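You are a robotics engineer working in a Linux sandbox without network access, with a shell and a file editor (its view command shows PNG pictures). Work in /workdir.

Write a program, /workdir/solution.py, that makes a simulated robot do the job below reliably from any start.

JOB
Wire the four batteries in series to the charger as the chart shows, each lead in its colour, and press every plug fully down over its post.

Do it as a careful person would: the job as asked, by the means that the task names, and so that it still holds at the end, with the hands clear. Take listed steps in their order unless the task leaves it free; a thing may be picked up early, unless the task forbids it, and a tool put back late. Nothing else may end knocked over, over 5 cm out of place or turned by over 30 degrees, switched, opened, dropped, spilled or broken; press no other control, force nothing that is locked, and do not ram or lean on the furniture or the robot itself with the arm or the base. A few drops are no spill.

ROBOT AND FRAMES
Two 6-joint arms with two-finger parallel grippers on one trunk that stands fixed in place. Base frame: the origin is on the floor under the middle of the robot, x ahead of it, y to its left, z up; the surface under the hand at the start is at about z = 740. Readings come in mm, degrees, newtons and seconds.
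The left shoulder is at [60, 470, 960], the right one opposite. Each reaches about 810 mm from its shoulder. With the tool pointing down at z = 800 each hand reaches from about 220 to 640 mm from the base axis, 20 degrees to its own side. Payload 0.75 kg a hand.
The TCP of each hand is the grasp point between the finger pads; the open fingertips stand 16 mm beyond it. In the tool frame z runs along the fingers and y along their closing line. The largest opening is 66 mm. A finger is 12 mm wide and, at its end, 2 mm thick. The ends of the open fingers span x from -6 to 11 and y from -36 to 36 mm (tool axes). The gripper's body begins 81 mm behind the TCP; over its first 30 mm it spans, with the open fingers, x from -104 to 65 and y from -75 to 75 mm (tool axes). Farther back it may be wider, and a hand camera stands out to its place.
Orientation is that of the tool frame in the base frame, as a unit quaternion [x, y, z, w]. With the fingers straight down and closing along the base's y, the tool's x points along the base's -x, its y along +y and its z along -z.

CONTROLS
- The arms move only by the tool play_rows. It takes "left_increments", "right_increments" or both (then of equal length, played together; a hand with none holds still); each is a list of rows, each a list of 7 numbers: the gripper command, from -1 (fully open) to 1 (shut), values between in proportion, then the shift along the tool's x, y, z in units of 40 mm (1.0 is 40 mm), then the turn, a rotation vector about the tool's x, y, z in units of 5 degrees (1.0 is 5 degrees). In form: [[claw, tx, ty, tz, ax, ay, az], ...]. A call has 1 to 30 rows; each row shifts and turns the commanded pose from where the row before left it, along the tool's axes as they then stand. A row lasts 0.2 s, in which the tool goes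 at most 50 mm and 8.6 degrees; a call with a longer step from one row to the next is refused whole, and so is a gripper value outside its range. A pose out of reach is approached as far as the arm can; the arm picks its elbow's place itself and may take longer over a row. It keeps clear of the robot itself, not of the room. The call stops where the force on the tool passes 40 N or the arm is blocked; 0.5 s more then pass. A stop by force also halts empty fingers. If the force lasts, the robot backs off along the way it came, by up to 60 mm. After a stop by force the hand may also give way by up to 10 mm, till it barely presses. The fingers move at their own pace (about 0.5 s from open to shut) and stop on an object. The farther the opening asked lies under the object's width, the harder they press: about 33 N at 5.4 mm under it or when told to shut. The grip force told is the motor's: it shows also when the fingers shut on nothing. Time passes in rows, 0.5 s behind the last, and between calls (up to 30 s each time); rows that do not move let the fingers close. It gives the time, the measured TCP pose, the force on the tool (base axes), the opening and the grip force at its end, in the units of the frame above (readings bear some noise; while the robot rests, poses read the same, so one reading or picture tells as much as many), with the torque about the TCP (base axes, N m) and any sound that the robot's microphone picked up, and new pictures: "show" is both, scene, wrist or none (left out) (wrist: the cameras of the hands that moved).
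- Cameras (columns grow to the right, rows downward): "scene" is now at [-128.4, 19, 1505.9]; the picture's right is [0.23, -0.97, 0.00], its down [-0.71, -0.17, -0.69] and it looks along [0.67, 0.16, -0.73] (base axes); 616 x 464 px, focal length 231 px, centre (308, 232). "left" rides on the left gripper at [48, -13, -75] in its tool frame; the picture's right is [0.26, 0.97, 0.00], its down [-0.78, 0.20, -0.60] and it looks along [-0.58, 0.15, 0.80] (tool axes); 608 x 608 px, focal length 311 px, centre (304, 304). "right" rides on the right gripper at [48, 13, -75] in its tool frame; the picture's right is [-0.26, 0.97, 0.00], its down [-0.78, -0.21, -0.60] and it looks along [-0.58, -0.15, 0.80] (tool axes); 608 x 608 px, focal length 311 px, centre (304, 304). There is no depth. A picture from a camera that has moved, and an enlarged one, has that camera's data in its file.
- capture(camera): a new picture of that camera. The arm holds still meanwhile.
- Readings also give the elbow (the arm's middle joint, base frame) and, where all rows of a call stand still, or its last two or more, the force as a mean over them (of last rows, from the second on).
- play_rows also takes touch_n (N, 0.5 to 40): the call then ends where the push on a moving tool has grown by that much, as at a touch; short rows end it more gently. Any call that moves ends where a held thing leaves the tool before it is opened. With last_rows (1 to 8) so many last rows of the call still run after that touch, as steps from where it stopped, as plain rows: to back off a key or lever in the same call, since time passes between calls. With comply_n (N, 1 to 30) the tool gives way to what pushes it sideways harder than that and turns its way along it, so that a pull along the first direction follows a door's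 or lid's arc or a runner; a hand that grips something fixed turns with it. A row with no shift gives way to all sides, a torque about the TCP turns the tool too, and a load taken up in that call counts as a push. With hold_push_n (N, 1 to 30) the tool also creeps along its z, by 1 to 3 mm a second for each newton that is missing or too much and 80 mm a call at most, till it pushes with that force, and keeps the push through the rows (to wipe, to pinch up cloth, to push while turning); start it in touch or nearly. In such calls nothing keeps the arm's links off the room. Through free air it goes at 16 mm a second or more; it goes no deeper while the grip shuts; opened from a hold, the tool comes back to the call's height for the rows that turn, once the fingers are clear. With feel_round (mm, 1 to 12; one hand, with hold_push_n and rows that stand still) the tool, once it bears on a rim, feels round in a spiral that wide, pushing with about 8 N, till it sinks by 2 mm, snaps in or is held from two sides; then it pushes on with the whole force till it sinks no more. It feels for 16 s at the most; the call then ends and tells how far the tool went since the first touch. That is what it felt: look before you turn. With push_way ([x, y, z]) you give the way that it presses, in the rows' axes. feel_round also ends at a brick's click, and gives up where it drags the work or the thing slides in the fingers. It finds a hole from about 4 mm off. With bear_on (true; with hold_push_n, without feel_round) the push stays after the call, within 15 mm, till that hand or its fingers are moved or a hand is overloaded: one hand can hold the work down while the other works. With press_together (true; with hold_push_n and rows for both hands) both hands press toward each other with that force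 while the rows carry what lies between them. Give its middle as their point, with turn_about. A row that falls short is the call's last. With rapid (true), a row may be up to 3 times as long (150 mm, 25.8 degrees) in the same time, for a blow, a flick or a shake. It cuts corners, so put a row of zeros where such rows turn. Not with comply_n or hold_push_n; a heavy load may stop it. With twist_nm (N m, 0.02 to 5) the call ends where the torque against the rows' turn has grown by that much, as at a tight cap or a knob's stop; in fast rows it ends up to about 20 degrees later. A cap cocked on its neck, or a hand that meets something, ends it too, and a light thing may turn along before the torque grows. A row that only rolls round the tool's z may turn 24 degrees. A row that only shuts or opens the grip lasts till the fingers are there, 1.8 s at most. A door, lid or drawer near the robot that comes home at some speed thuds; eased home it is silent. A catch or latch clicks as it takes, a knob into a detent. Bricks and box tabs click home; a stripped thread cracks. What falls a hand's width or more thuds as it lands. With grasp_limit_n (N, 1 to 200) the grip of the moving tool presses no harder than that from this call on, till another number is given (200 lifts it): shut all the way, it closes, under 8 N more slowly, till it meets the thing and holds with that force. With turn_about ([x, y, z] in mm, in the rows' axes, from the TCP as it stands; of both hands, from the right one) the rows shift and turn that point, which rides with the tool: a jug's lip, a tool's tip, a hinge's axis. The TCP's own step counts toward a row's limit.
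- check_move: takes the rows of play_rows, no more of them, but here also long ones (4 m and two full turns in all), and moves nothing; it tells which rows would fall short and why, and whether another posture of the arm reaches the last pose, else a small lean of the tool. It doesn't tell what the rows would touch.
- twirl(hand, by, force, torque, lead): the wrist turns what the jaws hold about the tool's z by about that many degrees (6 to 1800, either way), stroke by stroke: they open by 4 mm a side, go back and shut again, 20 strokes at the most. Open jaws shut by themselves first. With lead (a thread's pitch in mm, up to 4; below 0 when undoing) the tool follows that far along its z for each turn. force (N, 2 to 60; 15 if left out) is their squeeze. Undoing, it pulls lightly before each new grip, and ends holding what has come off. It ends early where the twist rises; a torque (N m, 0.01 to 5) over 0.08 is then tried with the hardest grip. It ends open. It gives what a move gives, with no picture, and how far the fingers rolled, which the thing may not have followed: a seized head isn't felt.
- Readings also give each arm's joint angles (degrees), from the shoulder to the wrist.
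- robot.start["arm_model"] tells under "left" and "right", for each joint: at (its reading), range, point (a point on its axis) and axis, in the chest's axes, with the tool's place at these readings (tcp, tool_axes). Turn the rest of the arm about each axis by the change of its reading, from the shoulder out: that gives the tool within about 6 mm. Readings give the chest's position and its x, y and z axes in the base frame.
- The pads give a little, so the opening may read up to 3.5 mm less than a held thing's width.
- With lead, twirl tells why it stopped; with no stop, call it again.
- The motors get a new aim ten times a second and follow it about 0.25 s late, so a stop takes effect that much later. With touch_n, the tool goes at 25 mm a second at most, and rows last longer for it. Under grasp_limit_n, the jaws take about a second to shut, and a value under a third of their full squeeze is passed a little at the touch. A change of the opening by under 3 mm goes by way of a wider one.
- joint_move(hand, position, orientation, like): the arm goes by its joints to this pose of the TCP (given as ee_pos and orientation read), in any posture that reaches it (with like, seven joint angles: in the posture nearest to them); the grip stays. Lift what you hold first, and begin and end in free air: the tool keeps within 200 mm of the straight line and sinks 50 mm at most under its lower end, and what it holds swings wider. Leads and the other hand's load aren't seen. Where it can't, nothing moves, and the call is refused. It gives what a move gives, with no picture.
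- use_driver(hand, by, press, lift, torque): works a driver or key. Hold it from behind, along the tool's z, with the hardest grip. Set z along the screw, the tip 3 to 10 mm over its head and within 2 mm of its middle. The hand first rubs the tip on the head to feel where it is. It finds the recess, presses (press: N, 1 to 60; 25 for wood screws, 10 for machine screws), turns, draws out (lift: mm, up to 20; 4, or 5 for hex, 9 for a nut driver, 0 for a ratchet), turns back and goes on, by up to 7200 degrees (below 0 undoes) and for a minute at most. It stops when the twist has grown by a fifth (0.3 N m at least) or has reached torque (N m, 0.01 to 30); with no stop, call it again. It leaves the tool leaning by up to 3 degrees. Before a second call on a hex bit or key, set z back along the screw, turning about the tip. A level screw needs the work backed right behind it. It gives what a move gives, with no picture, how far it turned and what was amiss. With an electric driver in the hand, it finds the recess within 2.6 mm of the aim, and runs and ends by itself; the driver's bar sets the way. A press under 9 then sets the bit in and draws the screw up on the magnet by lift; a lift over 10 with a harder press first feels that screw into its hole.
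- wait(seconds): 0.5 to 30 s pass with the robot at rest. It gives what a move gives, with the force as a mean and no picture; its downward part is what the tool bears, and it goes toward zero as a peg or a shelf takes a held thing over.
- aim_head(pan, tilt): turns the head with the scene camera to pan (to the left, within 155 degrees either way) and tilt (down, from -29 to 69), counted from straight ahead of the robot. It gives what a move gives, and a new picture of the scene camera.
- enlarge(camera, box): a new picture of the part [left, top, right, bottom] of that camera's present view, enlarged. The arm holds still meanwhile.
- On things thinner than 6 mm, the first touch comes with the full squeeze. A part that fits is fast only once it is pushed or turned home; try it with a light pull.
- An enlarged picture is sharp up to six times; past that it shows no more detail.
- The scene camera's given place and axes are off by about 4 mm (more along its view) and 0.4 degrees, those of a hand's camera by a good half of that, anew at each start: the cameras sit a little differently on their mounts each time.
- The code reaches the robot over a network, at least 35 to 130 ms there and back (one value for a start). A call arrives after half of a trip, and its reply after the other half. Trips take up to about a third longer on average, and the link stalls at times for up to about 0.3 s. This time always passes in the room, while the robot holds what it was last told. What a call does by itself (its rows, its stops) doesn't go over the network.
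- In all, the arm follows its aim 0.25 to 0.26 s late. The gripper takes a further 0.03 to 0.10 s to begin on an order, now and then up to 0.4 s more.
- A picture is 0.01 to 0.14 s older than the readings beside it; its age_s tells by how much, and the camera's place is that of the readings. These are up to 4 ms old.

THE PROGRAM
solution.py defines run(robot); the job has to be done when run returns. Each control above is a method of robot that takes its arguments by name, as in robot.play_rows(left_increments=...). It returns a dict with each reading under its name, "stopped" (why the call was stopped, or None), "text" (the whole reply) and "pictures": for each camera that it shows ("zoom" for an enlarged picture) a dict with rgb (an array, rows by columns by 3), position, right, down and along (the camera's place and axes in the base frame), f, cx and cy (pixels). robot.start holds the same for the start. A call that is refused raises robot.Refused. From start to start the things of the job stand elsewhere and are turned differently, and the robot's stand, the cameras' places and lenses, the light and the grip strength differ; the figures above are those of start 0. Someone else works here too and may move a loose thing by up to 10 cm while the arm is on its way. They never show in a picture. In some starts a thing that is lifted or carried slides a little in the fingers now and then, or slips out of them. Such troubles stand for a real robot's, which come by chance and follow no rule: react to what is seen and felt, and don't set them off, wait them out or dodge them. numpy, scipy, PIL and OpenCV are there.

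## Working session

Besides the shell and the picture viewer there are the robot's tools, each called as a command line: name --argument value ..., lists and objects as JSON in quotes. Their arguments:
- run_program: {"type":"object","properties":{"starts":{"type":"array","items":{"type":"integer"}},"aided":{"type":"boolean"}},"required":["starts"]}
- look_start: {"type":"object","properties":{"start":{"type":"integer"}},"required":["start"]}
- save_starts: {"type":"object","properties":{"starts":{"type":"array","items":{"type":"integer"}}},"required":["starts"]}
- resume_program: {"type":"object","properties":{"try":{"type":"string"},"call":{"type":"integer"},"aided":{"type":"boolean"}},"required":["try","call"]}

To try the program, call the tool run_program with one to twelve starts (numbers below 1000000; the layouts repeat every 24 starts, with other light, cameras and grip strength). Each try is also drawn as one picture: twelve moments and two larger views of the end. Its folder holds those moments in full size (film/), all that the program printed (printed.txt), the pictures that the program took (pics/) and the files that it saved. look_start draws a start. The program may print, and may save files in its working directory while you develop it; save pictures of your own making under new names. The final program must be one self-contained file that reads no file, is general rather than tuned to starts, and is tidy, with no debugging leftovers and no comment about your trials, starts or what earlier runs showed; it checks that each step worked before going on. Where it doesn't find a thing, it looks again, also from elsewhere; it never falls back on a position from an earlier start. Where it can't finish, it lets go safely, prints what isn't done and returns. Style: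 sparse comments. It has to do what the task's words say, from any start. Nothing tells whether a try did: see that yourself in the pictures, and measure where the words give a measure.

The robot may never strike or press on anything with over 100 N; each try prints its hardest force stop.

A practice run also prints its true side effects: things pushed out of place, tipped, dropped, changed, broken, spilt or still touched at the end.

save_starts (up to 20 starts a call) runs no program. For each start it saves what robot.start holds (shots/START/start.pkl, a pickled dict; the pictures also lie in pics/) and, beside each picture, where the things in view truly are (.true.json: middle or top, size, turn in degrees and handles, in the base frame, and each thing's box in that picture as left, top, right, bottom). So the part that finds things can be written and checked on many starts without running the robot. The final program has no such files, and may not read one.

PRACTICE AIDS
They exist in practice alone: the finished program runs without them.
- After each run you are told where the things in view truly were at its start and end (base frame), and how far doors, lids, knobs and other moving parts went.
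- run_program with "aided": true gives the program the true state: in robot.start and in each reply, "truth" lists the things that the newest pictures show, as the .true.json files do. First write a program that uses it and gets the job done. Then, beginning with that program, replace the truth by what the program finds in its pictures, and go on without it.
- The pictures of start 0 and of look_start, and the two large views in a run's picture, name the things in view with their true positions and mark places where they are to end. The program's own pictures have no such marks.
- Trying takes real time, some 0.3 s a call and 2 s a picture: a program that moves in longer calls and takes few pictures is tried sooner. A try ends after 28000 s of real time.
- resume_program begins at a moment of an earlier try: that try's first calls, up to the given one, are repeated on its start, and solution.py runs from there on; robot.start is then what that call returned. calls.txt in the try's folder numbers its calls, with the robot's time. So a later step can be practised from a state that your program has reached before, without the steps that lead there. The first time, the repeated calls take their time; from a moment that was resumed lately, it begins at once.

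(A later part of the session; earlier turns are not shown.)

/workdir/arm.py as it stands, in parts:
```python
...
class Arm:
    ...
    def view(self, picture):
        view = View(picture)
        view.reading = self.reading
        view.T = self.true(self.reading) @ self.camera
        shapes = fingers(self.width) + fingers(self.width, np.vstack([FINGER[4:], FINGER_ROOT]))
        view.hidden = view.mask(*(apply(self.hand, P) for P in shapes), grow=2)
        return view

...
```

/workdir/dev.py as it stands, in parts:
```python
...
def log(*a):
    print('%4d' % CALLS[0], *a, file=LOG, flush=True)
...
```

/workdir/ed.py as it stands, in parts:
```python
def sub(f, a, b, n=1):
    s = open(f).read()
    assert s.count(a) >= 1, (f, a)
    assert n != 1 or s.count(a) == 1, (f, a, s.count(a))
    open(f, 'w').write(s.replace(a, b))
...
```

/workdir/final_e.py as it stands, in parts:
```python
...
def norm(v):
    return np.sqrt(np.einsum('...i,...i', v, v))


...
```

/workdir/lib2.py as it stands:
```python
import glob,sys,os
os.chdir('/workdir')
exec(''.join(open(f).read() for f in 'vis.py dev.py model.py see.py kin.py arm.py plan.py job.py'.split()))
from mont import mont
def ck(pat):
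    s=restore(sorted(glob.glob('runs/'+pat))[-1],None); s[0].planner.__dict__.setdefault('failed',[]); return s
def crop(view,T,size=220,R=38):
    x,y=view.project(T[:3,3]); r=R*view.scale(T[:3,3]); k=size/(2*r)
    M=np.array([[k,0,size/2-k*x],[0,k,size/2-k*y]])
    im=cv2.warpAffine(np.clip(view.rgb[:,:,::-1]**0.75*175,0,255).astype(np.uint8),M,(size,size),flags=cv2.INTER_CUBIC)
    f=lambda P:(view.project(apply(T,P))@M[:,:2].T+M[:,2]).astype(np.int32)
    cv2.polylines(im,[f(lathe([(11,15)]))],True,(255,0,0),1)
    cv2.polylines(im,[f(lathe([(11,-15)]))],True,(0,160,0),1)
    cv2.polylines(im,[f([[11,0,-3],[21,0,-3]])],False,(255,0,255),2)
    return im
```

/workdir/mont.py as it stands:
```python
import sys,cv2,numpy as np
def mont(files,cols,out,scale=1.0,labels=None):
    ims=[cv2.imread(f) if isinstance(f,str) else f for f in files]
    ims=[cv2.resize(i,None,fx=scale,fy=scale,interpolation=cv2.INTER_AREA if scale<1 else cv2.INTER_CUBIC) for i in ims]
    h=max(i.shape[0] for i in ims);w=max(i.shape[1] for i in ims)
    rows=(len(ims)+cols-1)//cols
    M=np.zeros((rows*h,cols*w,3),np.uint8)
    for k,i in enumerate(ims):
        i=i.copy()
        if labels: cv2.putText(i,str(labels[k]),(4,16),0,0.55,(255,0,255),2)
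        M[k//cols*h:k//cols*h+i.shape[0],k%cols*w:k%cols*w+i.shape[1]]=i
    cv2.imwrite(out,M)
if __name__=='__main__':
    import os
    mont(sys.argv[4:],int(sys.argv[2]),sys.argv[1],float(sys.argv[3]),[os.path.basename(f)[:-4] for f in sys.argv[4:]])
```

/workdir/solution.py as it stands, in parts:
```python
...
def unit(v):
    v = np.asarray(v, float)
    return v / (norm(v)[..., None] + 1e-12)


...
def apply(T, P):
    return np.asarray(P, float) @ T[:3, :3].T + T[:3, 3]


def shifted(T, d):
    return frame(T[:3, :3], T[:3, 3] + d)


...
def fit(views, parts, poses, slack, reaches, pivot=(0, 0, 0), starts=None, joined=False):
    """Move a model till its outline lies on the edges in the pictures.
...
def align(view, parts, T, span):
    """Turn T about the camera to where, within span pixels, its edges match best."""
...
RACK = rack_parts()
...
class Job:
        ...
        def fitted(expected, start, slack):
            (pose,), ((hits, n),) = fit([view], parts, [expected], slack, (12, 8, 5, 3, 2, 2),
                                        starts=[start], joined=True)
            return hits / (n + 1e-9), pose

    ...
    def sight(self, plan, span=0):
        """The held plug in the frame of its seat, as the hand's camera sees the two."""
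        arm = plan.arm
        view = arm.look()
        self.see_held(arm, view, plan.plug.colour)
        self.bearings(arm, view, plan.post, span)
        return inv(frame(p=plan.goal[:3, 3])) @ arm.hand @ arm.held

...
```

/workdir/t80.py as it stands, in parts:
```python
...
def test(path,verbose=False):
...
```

View /workdir/viz/a.png

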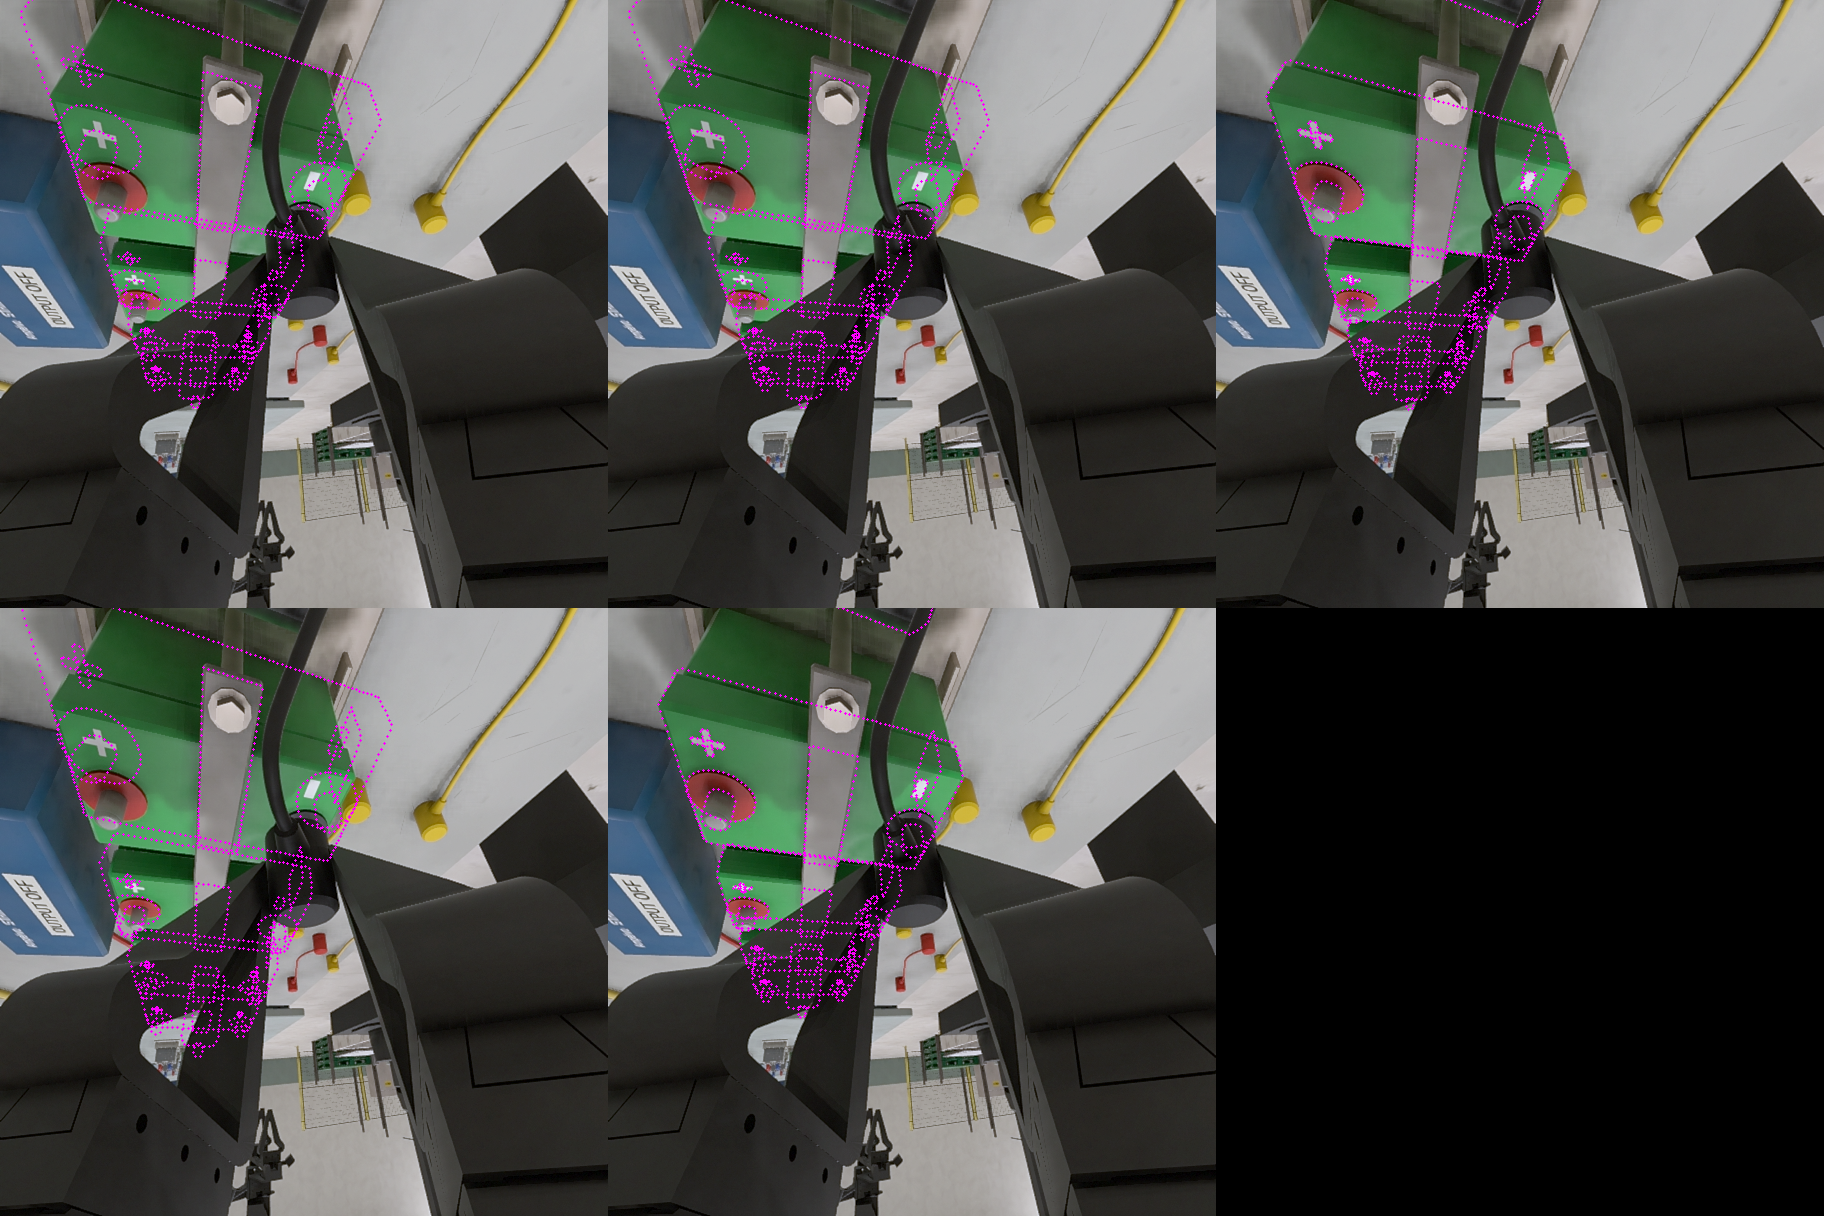

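```bash
cd /workdir && cat > t81.py <<'E'
exec(open('t80.py').read().split("if __name__")[0])
paths=sorted(glob.glob('runs/05[3-6]*/ck_*_mount.pkl')+glob.glob('runs/061*/ck_*_mount.pkl'))[int(sys.argv[1])::2]
R=[]
for p in paths:
    try: o=test(p)
    except Exception as e: print('err',p,e); continue
    if not o: continue
    b=max(o,key=lambda x:x[0]); R.append(o[0][0]/(o[0][1]+1e-9))
    if norm(b[2]-o[0][2])>1.5 or R[-1]<0.25: print(p,'%.0f/%.0f'%o[0][:2],o[0][2],'->','%.0f/%.0f'%b[:2],b[2],flush=True)
print(len(R),np.percentile(R,[1,5,10,25,50,75])*100)
E
export OMP_NUM_THREADS=1 OPENBLAS_NUM_THREADS=1; (timeout 200 python3 t81.py 0 > o0.txt 2>&1 &  timeout 200 python3 t81.py 1 > o1.txt 2>&1; wait); cat o0.txt o1.txt
```

```text
runs/053_start1007/ck_0134_mount.pkl 174/760 [-2.2 -4.  -1.3] -> 174/760 [-2.2 -4.  -1.3]
runs/053_start1011/ck_0517_mount.pkl 121/511 [ 2.1  4.8 -3.4] -> 122/517 [ 2.   4.9 -3.2]
runs/054_start2403/ck_0346_mount.pkl 182/732 [0.9 0.2 2. ] -> 182/732 [0.9 0.2 2. ]
runs/054_start2417/ck_0126_mount.pkl 199/813 [-1.8 -2.2 -0.7] -> 199/813 [-1.8 -2.2 -0.7]
runs/054_start2417/ck_0265_mount.pkl 149/631 [3.5 3.1 1.4] -> 149/631 [3.5 3.1 1.4]
runs/054_start2419/ck_0127_mount.pkl 189/755 [-3.1 -3.8 -2.3] -> 195/755 [-3.1 -3.8 -2.3]
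runs/054_start2423/ck_0352_mount.pkl 90/405 [-1.6 -1.   1.7] -> 101/409 [-1.3 -2.2  3.4]
runs/053_start1001/ck_0130_mount.pkl 201/861 [-1.2 -0.9 -0.3] -> 201/861 [-1.2 -0.9 -0.3]
runs/053_start1001/ck_0278_mount.pkl 182/747 [ 5.8  9.5 -4.7] -> 183/747 [ 5.8  9.5 -4.7]
runs/053_start1001/ck_0341_mount.pkl 193/774 [ 3.4  5.2 -3.1] -> 193/773 [ 3.4  5.2 -3.1]
runs/055_start2424/ck_0505_mount.pkl 177/794 [ 1.  -1.1 -0.5] -> 177/794 [ 1.  -1.1 -0.5]
runs/056_start2429/ck_0290_mount.pkl 89/398 [-0.8 -1.8  2.9] -> 90/398 [-0.8 -1.8  2.9]
runs/056_start2465/ck_0292_mount.pkl 165/664 [ 3.3 -0.9  4.8] -> 165/664 [ 3.3 -0.9  4.8]
runs/061_start3015/ck_0325_mount.pkl 129/570 [-3.7  2.5 -4.4] -> 129/570 [-3.7  2.5 -4.4]
147 [22.5 25.3 27.3 32.6 40.7 47.2]
```

```bash
cd /workdir && grep -n "def find_rack" -A16 arm.py && cat ed.py && grep -n "find_rack" *.py | grep -v "_v[0-9]\|final_\|solution" | head; grep -n "def learn" -A25 arm.py
```

```text
290:    def find_rack(self, view, rack, span, pivot=(0, 0, TOP)):
291-        """Correct the arm's idea of the world by where the rack is seen."""
292-        start = align(view, RACK, rack, span) if span else rack
293-        (seen,), ((hits, n),) = fit([view], RACK, [rack], (10, 2.5), (14, 10, 8, 5, 3, 2, 2), pivot, [start])
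294-        score = hits.round(), n  #dev
295-        log('   rack', self.side, apply(seen, pivot) - apply(rack, pivot), Rot.from_matrix(seen[:3, :3] @ rack[:3, :3].T).as_rotvec(degrees=True), score)
296-        camera = rack @ inv(seen) @ view.T
297-        as_expected = norm(apply(seen, pivot) - apply(rack, pivot)) < 1.5
298-        enough = min(60, (10 if as_expected else 25) + 0.25 * n)
299-        if hits < enough or not self.learn(view.reading, camera @ inv(self.camera)):
300-            return False
301-        view.T = camera
302-        return True
303-
def sub(f, a, b, n=1):
    s = open(f).read()
    assert s.count(a) >= 1, (f, a)
    assert n != 1 or s.count(a) == 1, (f, a, s.count(a))
    open(f, 'w').write(s.replace(a, b))
def cut(f, a, b, new):
    s = open(f).read()
    i = s.index(a); j = s.index(b, i) if b else len(s)
    open(f, 'w').write(s[:i] + new + s[j:])
arm.py:290:    def find_rack(self, view, rack, span, pivot=(0, 0, TOP)):
e3.py:2:cut('arm.py', "        (tips,), score = fit([view], parts, [self.tips]", "    def find_rack(self", '''        starts = [align(view, parts, shifted(self.tips, view.T[:3, 2] * depth), 45) for depth in range(-12, 13, 4)]
exp2.py:16:            arm.find_rack(arm.look(), job.rack, 60)
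exp_042.py:393:def find_rack(view):
exp_042.py:996:    def find_rack(self, view, rack, span, pivot=(0, 0, TOP)):
exp_042.py:1449:            seen = find_rack(view)
exp_042.py:1457:            arm.find_rack(arm.first_view, self.rack, 45)
exp_042.py:1502:            arm.find_rack(view, self.rack, 45)
exp_042.py:1535:        if not any(arm.find_rack(view, self.rack, s, (*POSTS[post], TOP)) for s in (span, 60)):
job.py:47:            seen = find_rack(view)
91:    def learn(self, reading, seen):
92-        """Take in where the tool truly was at a reading, unless that is beyond belief."""
93-        def miss(error):
94-            T = self.modelled(q, error)
95-            turn = Rot.from_matrix(seen[:3, :3] @ T[:3, :3].T).as_rotvec(degrees=True)
96-            return np.append(seen[:3, 3] - T[:3, 3], turn)
97-
98-        q = self.chain.solve(reading)
99-        off = miss(self.error)
100-        H = np.column_stack([off - miss(self.error + d) for d in np.eye(12)])
101-        surprise = np.linalg.inv(H @ self.doubt @ H.T + np.diag([2, 2, 2, 0.6, 0.6, 0.6]) ** 2)
102-        log('   CAL', self.side, q.round(), off, '%.0f' % (off @ surprise @ off), self.error)
103-        if off @ surprise @ off > 120:
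104-            return False
105-        if self.learnt_at is None or abs(q - self.learnt_at).max() > 8:
106-            gain = self.doubt @ H.T @ surprise
107-            self.error, self.doubt, self.learnt_at = self.error + gain @ off, self.doubt - gain @ H @ self.doubt, q
108-        self.local = seen @ inv(self.modelled(q, self.error))
109-        return True
110-
111-    def shift(self, d):
112-        self.local = shifted(self.local, d)
113-
114-    def winding(self, hands):
115-        """How far the hand is turned about the vertical, whole turns of the joints counted."""
116-        q = self.joints(hands)
```

```bash
cd /workdir && cp arm.py arm_v11.py && cat > e90.py <<'E'
from ed import *
sub('arm.py','''        start = align(view, RACK, rack, span) if span else rack
        (seen,), ((hits, n),) = fit([view], RACK, [rack], (10, 2.5), (14, 10, 8, 5, 3, 2, 2), pivot, [start])
''','''        def fitted(start):
            (pose,), (score,) = fit([view], RACK, [rack], (10, 2.5), (14, 10, 8, 5, 3, 2, 2), pivot, [start])
            return (*score, pose)

        hits, n, seen = fitted(align(view, RACK, rack, span) if span else rack)
        if span and hits < 0.22 * n:  # a weak match may lie on the wrong edges
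            ray = unit(apply(rack, pivot) - view.eye)
            best = max((fitted(align(view, RACK, shifted(rack, depth * ray), 45)) for depth in (-16, -8, 8, 16)),
                       key=lambda found: found[0])
            if best[0] > max(1.4 * hits, 0.22 * best[1]):
                hits, n, seen = best
''')
E
python3 e90.py && cat > t82.py <<'E'
exec(open('lib2.py').read())
for p in ['061_start3015/ck_0015_mount.pkl','061_start3015/ck_0049_mount.pkl','054_start2423/ck_0352_mount.pkl']:
    job,plan=ck(p)
    print(p, apply(job.sight(plan,45),(0,0,0)))
E
timeout 100 python3 t82.py; cat log.txt | cut -c1-160; python3 fin.py; grep -n "def find_rack(self" -A22 solution.py; grep -c "log(" solution.py
```

```text
061_start3015/ck_0015_mount.pkl [ 16.5 -31.4  35.9]
061_start3015/ck_0049_mount.pkl [-4.  17.4 34.2]
054_start2423/ck_0352_mount.pkl [-2.6  0.3 66.5]
  15   held [0.5 0.2 9.9] [-21.3   0.2 -53.2] 0.70 
  15    rack right [-8.9 13.6  1. ] [-0.6  1.1  0.1] (np.float64(286.0), np.float64(810.0))
  15    CAL right [ 22.  57.  41.  26.  85. -99.] [  5.  -16.6  -3.5   0.6  -1.1  -0.1] 14 [ 1.4 -0.2 -0.1 -0.9  0.7 -1.5 -4.4 -0.8  1.5  0.4 -0.1 -0.4]
  15   foot [ 16.3 -30.5  36. ] lean [ 0.9 -3.5] F [-13.6  -5.7  -1. ]
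  49   held [ 8.9 -0.1 19.6] [-44.3   0.8 -36.3] 0.69 
  49    rack right [0.8 4.2 7.3] [ 1.8 -0.1  0.4] (np.float64(694.0), np.float64(1384.0))
  49    CAL right [ 46.  36.  90. -70.  30.  97.] [ -3.2 -12.6  -5.   -1.8   0.1  -0.4] 22 [ 1.7 -0.2 -0.1 -1.1  0.1 -1.4 -3.9 -0.3  0.2  0.8 -1.8  0.1]
  49   foot [-4.1 17.1 34.2] lean [0.1 1.2] F [-4.7 -4.5  1.6]
 352   held [10.   0.2 15.2] [-45.5  -0.9 -34.8] 0.68 
 352    rack left [-1.6 -1.   1.7] [ 0.2  1.1 -0.1] (np.float64(90.0), np.float64(405.0))
 352    CAL left [-27.  66.  33. -56.  57.  78.] [-2.7 -1.  -0.2 -0.2 -1.1  0.1] 4 [ 0.7 -0.1 -0.2 -2.4 -0.5  0.7 -4.7  6.9 -0.2 -0.3  0.   0.5]
 352   foot [-1.7 -1.3 66.6] lean [-3.1  6. ] F [-16.7   7.4  -0.4]
unused ['_', '__init__'] attrs []
undefined []
1923 lines; long: []
988:    def find_rack(self, view, rack, span, pivot=(0, 0, TOP)):
989-        """Correct the arm's idea of the world by where the rack is seen."""
990-        def fitted(start):
991-            (pose,), (score,) = fit([view], RACK, [rack], (10, 2.5), (14, 10, 8, 5, 3, 2, 2), pivot, [start])
992-            return (*score, pose)
993-
994-        hits, n, seen = fitted(align(view, RACK, rack, span) if span else rack)
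995-        if span and hits < 0.22 * n:  # a weak match may lie on the wrong edges
996-            ray = unit(apply(rack, pivot) - view.eye)
997-            best = max((fitted(align(view, RACK, shifted(rack, depth * ray), 45)) for depth in (-16, -8, 8, 16)),
998-                       key=lambda found: found[0])
999-            if best[0] > max(1.4 * hits, 0.22 * best[1]):
1000-                hits, n, seen = best
1001-        camera = rack @ inv(seen) @ view.T
1002-        as_expected = norm(apply(seen, pivot) - apply(rack, pivot)) < 1.5
1003-        enough = min(60, (10 if as_expected else 25) + 0.25 * n)
1004-        if hits < enough or not self.learn(view.reading, camera @ inv(self.camera)):
1005-            return False
1006-        view.T = camera
1007-        return True
1008-
1009-
1010-# ---------------------------------------------------------------- planning
1
```

```bash
cd /workdir && cp solution.py final_f.py && python3 -c "import solution; print('ok')"
```

```text
ok
```

run_program --starts '[3020,3021,3022,3023,3024]'

```text
start 3020: the program ran to its end; ended at 703 s after 359 calls; force stops 0; side effects: none; picture: runs/062_start3020/film.png
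truly, at the start (base frame, mm): red lead middle [471.0, 289.0, 746.0]; red plug middle [503.0, 389.0, 755.0], turned -111.0 degrees; red plug middle [428.0, 192.0, 755.0], turned 69.0 degrees; yellow lead middle [312.0, 70.0, 746.0]; yellow plug middle [324.0, 175.0, 755.0], turned -94.0 degrees; yellow plug middle [309.0, -35.0, 755.0], turned 86.0 degrees; yellow lead middle [412.0, -26.0, 746.0]; yellow plug middle [391.0, 78.0, 755.0], turned -81.0 degrees; yellow plug middle [424.0, -130.0, 755.0], turned 99.0 degrees; yellow lead middle [366.0, -111.0, 746.0]; yellow plug middle [360.0, -6.0, 755.0], turned -84.0 degrees; yellow plug middle [383.0, -215.0, 755.0], turned 96.0 degrees; black lead middle [495.0, -349.0, 746.0]; black plug middle [442.0, -258.0, 755.0], turned -63.0 degrees; black plug middle [540.0, -445.0, 755.0], turned 118.0 degrees
truly, at the end (base frame, mm): red lead middle [519.0, 181.0, 846.0]; red plug middle [550.0, 225.0, 850.0], turned 180.0 degrees; red plug middle [593.0, 134.0, 850.0], turned 156.0 degrees; yellow lead middle [512.0, 67.0, 855.0]; yellow plug middle [593.0, 36.0, 850.0], turned -159.0 degrees; yellow plug middle [509.0, 132.0, 850.0], turned -169.0 degrees; yellow lead middle [546.0, -11.0, 844.0]; yellow plug middle [512.0, 33.0, 850.0], turned -103.0 degrees; yellow plug middle [593.0, -55.0, 850.0], turned 149.0 degrees; yellow lead middle [516.0, -135.0, 851.0]; yellow plug middle [593.0, -153.0, 850.0], turned -173.0 degrees; yellow plug middle [512.0, -62.0, 850.0], turned -101.0 degrees; black lead middle [529.0, -205.0, 821.0]; black plug middle [551.0, -243.0, 850.0], turned 154.0 degrees; black plug middle [514.0, -157.0, 850.0], turned -80.0 degrees
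Starting the step anew: the right arm stopped: stopped in row 6 (right hand): the held thing left the tool; the commanded pose is now the measured one
All plugs are down on their posts.

start 3021: the program ran to its end; ended at 738 s after 376 calls; force stops 0; side effects: none; picture: runs/062_start3021/film.png
truly, at the start (base frame, mm): red lead middle [386.0, 251.0, 746.0]; red plug middle [360.0, 353.0, 755.0], turned -79.0 degrees; red plug middle [402.0, 146.0, 755.0], turned 101.0 degrees; yellow lead middle [338.0, 137.0, 746.0]; yellow plug middle [367.0, 238.0, 755.0], turned -103.0 degrees; yellow plug middle [318.0, 33.0, 755.0], turned 77.0 degrees; yellow lead middle [426.0, -30.0, 746.0]; yellow plug middle [393.0, 70.0, 755.0], turned -74.0 degrees; yellow plug middle [451.0, -133.0, 755.0], turned 106.0 degrees; yellow lead middle [344.0, -190.0, 746.0]; yellow plug middle [325.0, -86.0, 755.0], turned -76.0 degrees; yellow plug middle [374.0, -291.0, 755.0], turned 103.0 degrees; black lead middle [356.0, -237.0, 746.0]; black plug middle [388.0, -136.0, 755.0], turned -110.0 degrees; black plug middle [316.0, -334.0, 755.0], turned 70.0 degrees
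truly, at the end (base frame, mm): red lead middle [518.0, 176.0, 843.0]; red plug middle [550.0, 225.0, 850.0], turned 177.0 degrees; red plug middle [593.0, 133.0, 850.0], turned 172.0 degrees; yellow lead middle [512.0, 64.0, 855.0]; yellow plug middle [593.0, 36.0, 850.0], turned -158.0 degrees; yellow plug middle [509.0, 131.0, 850.0], turned -163.0 degrees; yellow lead middle [544.0, -22.0, 845.0]; yellow plug middle [512.0, 33.0, 850.0], turned -99.0 degrees; yellow plug middle [593.0, -55.0, 850.0], turned 153.0 degrees; yellow lead middle [531.0, -143.0, 850.0]; yellow plug middle [594.0, -156.0, 850.0], turned -135.0 degrees; yellow plug middle [512.0, -62.0, 850.0], turned -102.0 degrees; black lead middle [532.0, -202.0, 819.0]; black plug middle [552.0, -242.0, 850.0], turned 137.0 degrees; black plug middle [515.0, -157.0, 850.0], turned -66.0 degrees
All plugs are down on their posts.

start 3022: the program ran to its end; ended at 723 s after 388 calls; force stops 0; side effects: none; picture: runs/062_start3022/film.png
truly, at the start (base frame, mm): red lead middle [485.0, 298.0, 746.0]; red plug middle [516.0, 399.0, 755.0], turned -110.0 degrees; red plug middle [444.0, 201.0, 755.0], turned 70.0 degrees; yellow lead middle [378.0, 176.0, 746.0]; yellow plug middle [373.0, 281.0, 755.0], turned -85.0 degrees; yellow plug middle [391.0, 71.0, 755.0], turned 95.0 degrees; yellow lead middle [436.0, 36.0, 746.0]; yellow plug middle [440.0, 142.0, 755.0], turned -94.0 degrees; yellow plug middle [424.0, -69.0, 755.0], turned 86.0 degrees; yellow lead middle [324.0, -188.0, 746.0]; yellow plug middle [347.0, -85.0, 755.0], turned -100.0 degrees; yellow plug middle [311.0, -293.0, 755.0], turned 80.0 degrees; black lead middle [414.0, -266.0, 746.0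]; black plug middle [394.0, -163.0, 755.0], turned -82.0 degrees; black plug middle [425.0, -372.0, 755.0], turned 98.0 degrees
truly, at the end (base frame, mm): red lead middle [518.0, 175.0, 844.0]; red plug middle [551.0, 225.0, 850.0], turned 179.0 degrees; red plug middle [593.0, 133.0, 850.0], turned 172.0 degrees; yellow lead middle [505.0, 77.0, 842.0]; yellow plug middle [509.0, 132.0, 850.0], turned -179.0 degrees; yellow plug middle [593.0, 38.0, 850.0], turned 171.0 degrees; yellow lead middle [546.0, -10.0, 845.0]; yellow plug middle [512.0, 33.0, 850.0], turned -102.0 degrees; yellow plug middle [593.0, -55.0, 850.0], turned 146.0 degrees; yellow lead middle [533.0, -149.0, 846.0]; yellow plug middle [594.0, -156.0, 850.0], turned -129.0 degrees; yellow plug middle [512.0, -62.0, 850.0], turned -101.0 degrees; black lead middle [521.0, -204.0, 819.0]; black plug middle [552.0, -242.0, 850.0], turned 140.0 degrees; black plug middle [513.0, -157.0, 850.0], turned -90.0 degrees
Starting the step anew: the left arm stopped: stopped in row 9 (left hand): the held thing left the tool; the commanded pose is now the measured one
All plugs are down on their posts.

start 3023: the program ran to its end; ended at 825 s after 386 calls; force stops 0; side effects: none; picture: runs/062_start3023/film.png
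truly, at the start (base frame, mm): red lead middle [440.0, 292.0, 746.0]; red plug middle [454.0, 397.0, 755.0], turned -100.0 degrees; red plug middle [416.0, 190.0, 755.0], turned 80.0 degrees; yellow lead middle [423.0, 225.0, 746.0]; yellow plug middle [484.0, 311.0, 755.0], turned -123.0 degrees; yellow plug middle [369.0, 134.0, 755.0], turned 57.0 degrees; yellow lead middle [441.0, 25.0, 746.0]; yellow plug middle [445.0, 131.0, 755.0], turned -95.0 degrees; yellow plug middle [428.0, -80.0, 755.0], turned 86.0 degrees; yellow lead middle [428.0, -257.0, 746.0]; yellow plug middle [379.0, -164.0, 755.0], turned -60.0 degrees; yellow plug middle [487.0, -345.0, 755.0], turned 121.0 degrees; black lead middle [373.0, -208.0, 746.0]; black plug middle [385.0, -104.0, 755.0], turned -99.0 degrees; black plug middle [352.0, -312.0, 755.0], turned 81.0 degrees
truly, at the end (base frame, mm): red lead middle [522.0, 189.0, 838.0]; red plug middle [550.0, 225.0, 850.0], turned 180.0 degrees; red plug middle [593.0, 135.0, 850.0], turned 153.0 degrees; yellow lead middle [510.0, 69.0, 845.0]; yellow plug middle [593.0, 36.0, 850.0], turned -158.0 degrees; yellow plug middle [509.0, 132.0, 850.0], turned -171.0 degrees; yellow lead middle [544.0, -15.0, 845.0]; yellow plug middle [512.0, 33.0, 850.0], turned -100.0 degrees; yellow plug middle [593.0, -56.0, 850.0], turned 158.0 degrees; yellow lead middle [533.0, -151.0, 841.0]; yellow plug middle [594.0, -156.0, 850.0], turned -130.0 degrees; yellow plug middle [512.0, -62.0, 850.0], turned -102.0 degrees; black lead middle [501.0, -216.0, 822.0]; black plug middle [551.0, -245.0, 850.0], turned -176.0 degrees; black plug middle [512.0, -157.0, 850.0], turned -107.0 degrees
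All plugs are down on their posts.

start 3024: the program ran to its end; ended at 729 s after 378 calls; force stops 0; side effects: none; picture: runs/062_start3024/film.png
truly, at the start (base frame, mm): red lead middle [422.0, 259.0, 746.0]; red plug middle [407.0, 364.0, 755.0], turned -85.0 degrees; red plug middle [426.0, 154.0, 755.0], turned 95.0 degrees; yellow lead middle [363.0, 142.0, 746.0]; yellow plug middle [381.0, 246.0, 755.0], turned -97.0 degrees; yellow plug middle [354.0, 37.0, 755.0], turned 82.0 degrees; yellow lead middle [409.0, -6.0, 746.0]; yellow plug middle [405.0, 100.0, 755.0], turned -90.0 degrees; yellow plug middle [405.0, -111.0, 755.0], turned 88.0 degrees; yellow lead middle [362.0, -152.0, 746.0]; yellow plug middle [402.0, -54.0, 755.0], turned -110.0 degrees; yellow plug middle [333.0, -254.0, 755.0], turned 71.0 degrees; black lead middle [372.0, -203.0, 746.0]; black plug middle [327.0, -107.0, 755.0], turned -67.0 degrees; black plug middle [409.0, -302.0, 755.0], turned 113.0 degrees
truly, at the end (base frame, mm): red lead middle [520.0, 176.0, 840.0]; red plug middle [551.0, 226.0, 850.0], turned 169.0 degrees; red plug middle [592.0, 133.0, 850.0], turned -179.0 degrees; yellow lead middle [510.0, 66.0, 855.0]; yellow plug middle [593.0, 36.0, 850.0], turned -162.0 degrees; yellow plug middle [509.0, 132.0, 850.0], turned -165.0 degrees; yellow lead middle [514.0, -41.0, 854.0]; yellow plug middle [512.0, 33.0, 850.0], turned -105.0 degrees; yellow plug middle [593.0, -58.0, 850.0], turned -173.0 degrees; yellow lead middle [541.0, -112.0, 857.0]; yellow plug middle [513.0, -62.0, 850.0], turned -90.0 degrees; yellow plug middle [593.0, -151.0, 850.0], turned 164.0 degrees; black plug middle [514.0, -157.0,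 850.0], turned -81.0 degrees; black plug middle [551.0, -245.0, 850.0], turned 180.0 degrees
Starting the step anew: the yellow plug cannot go onto 4 + the way it is held
All plugs are down on their posts.
```

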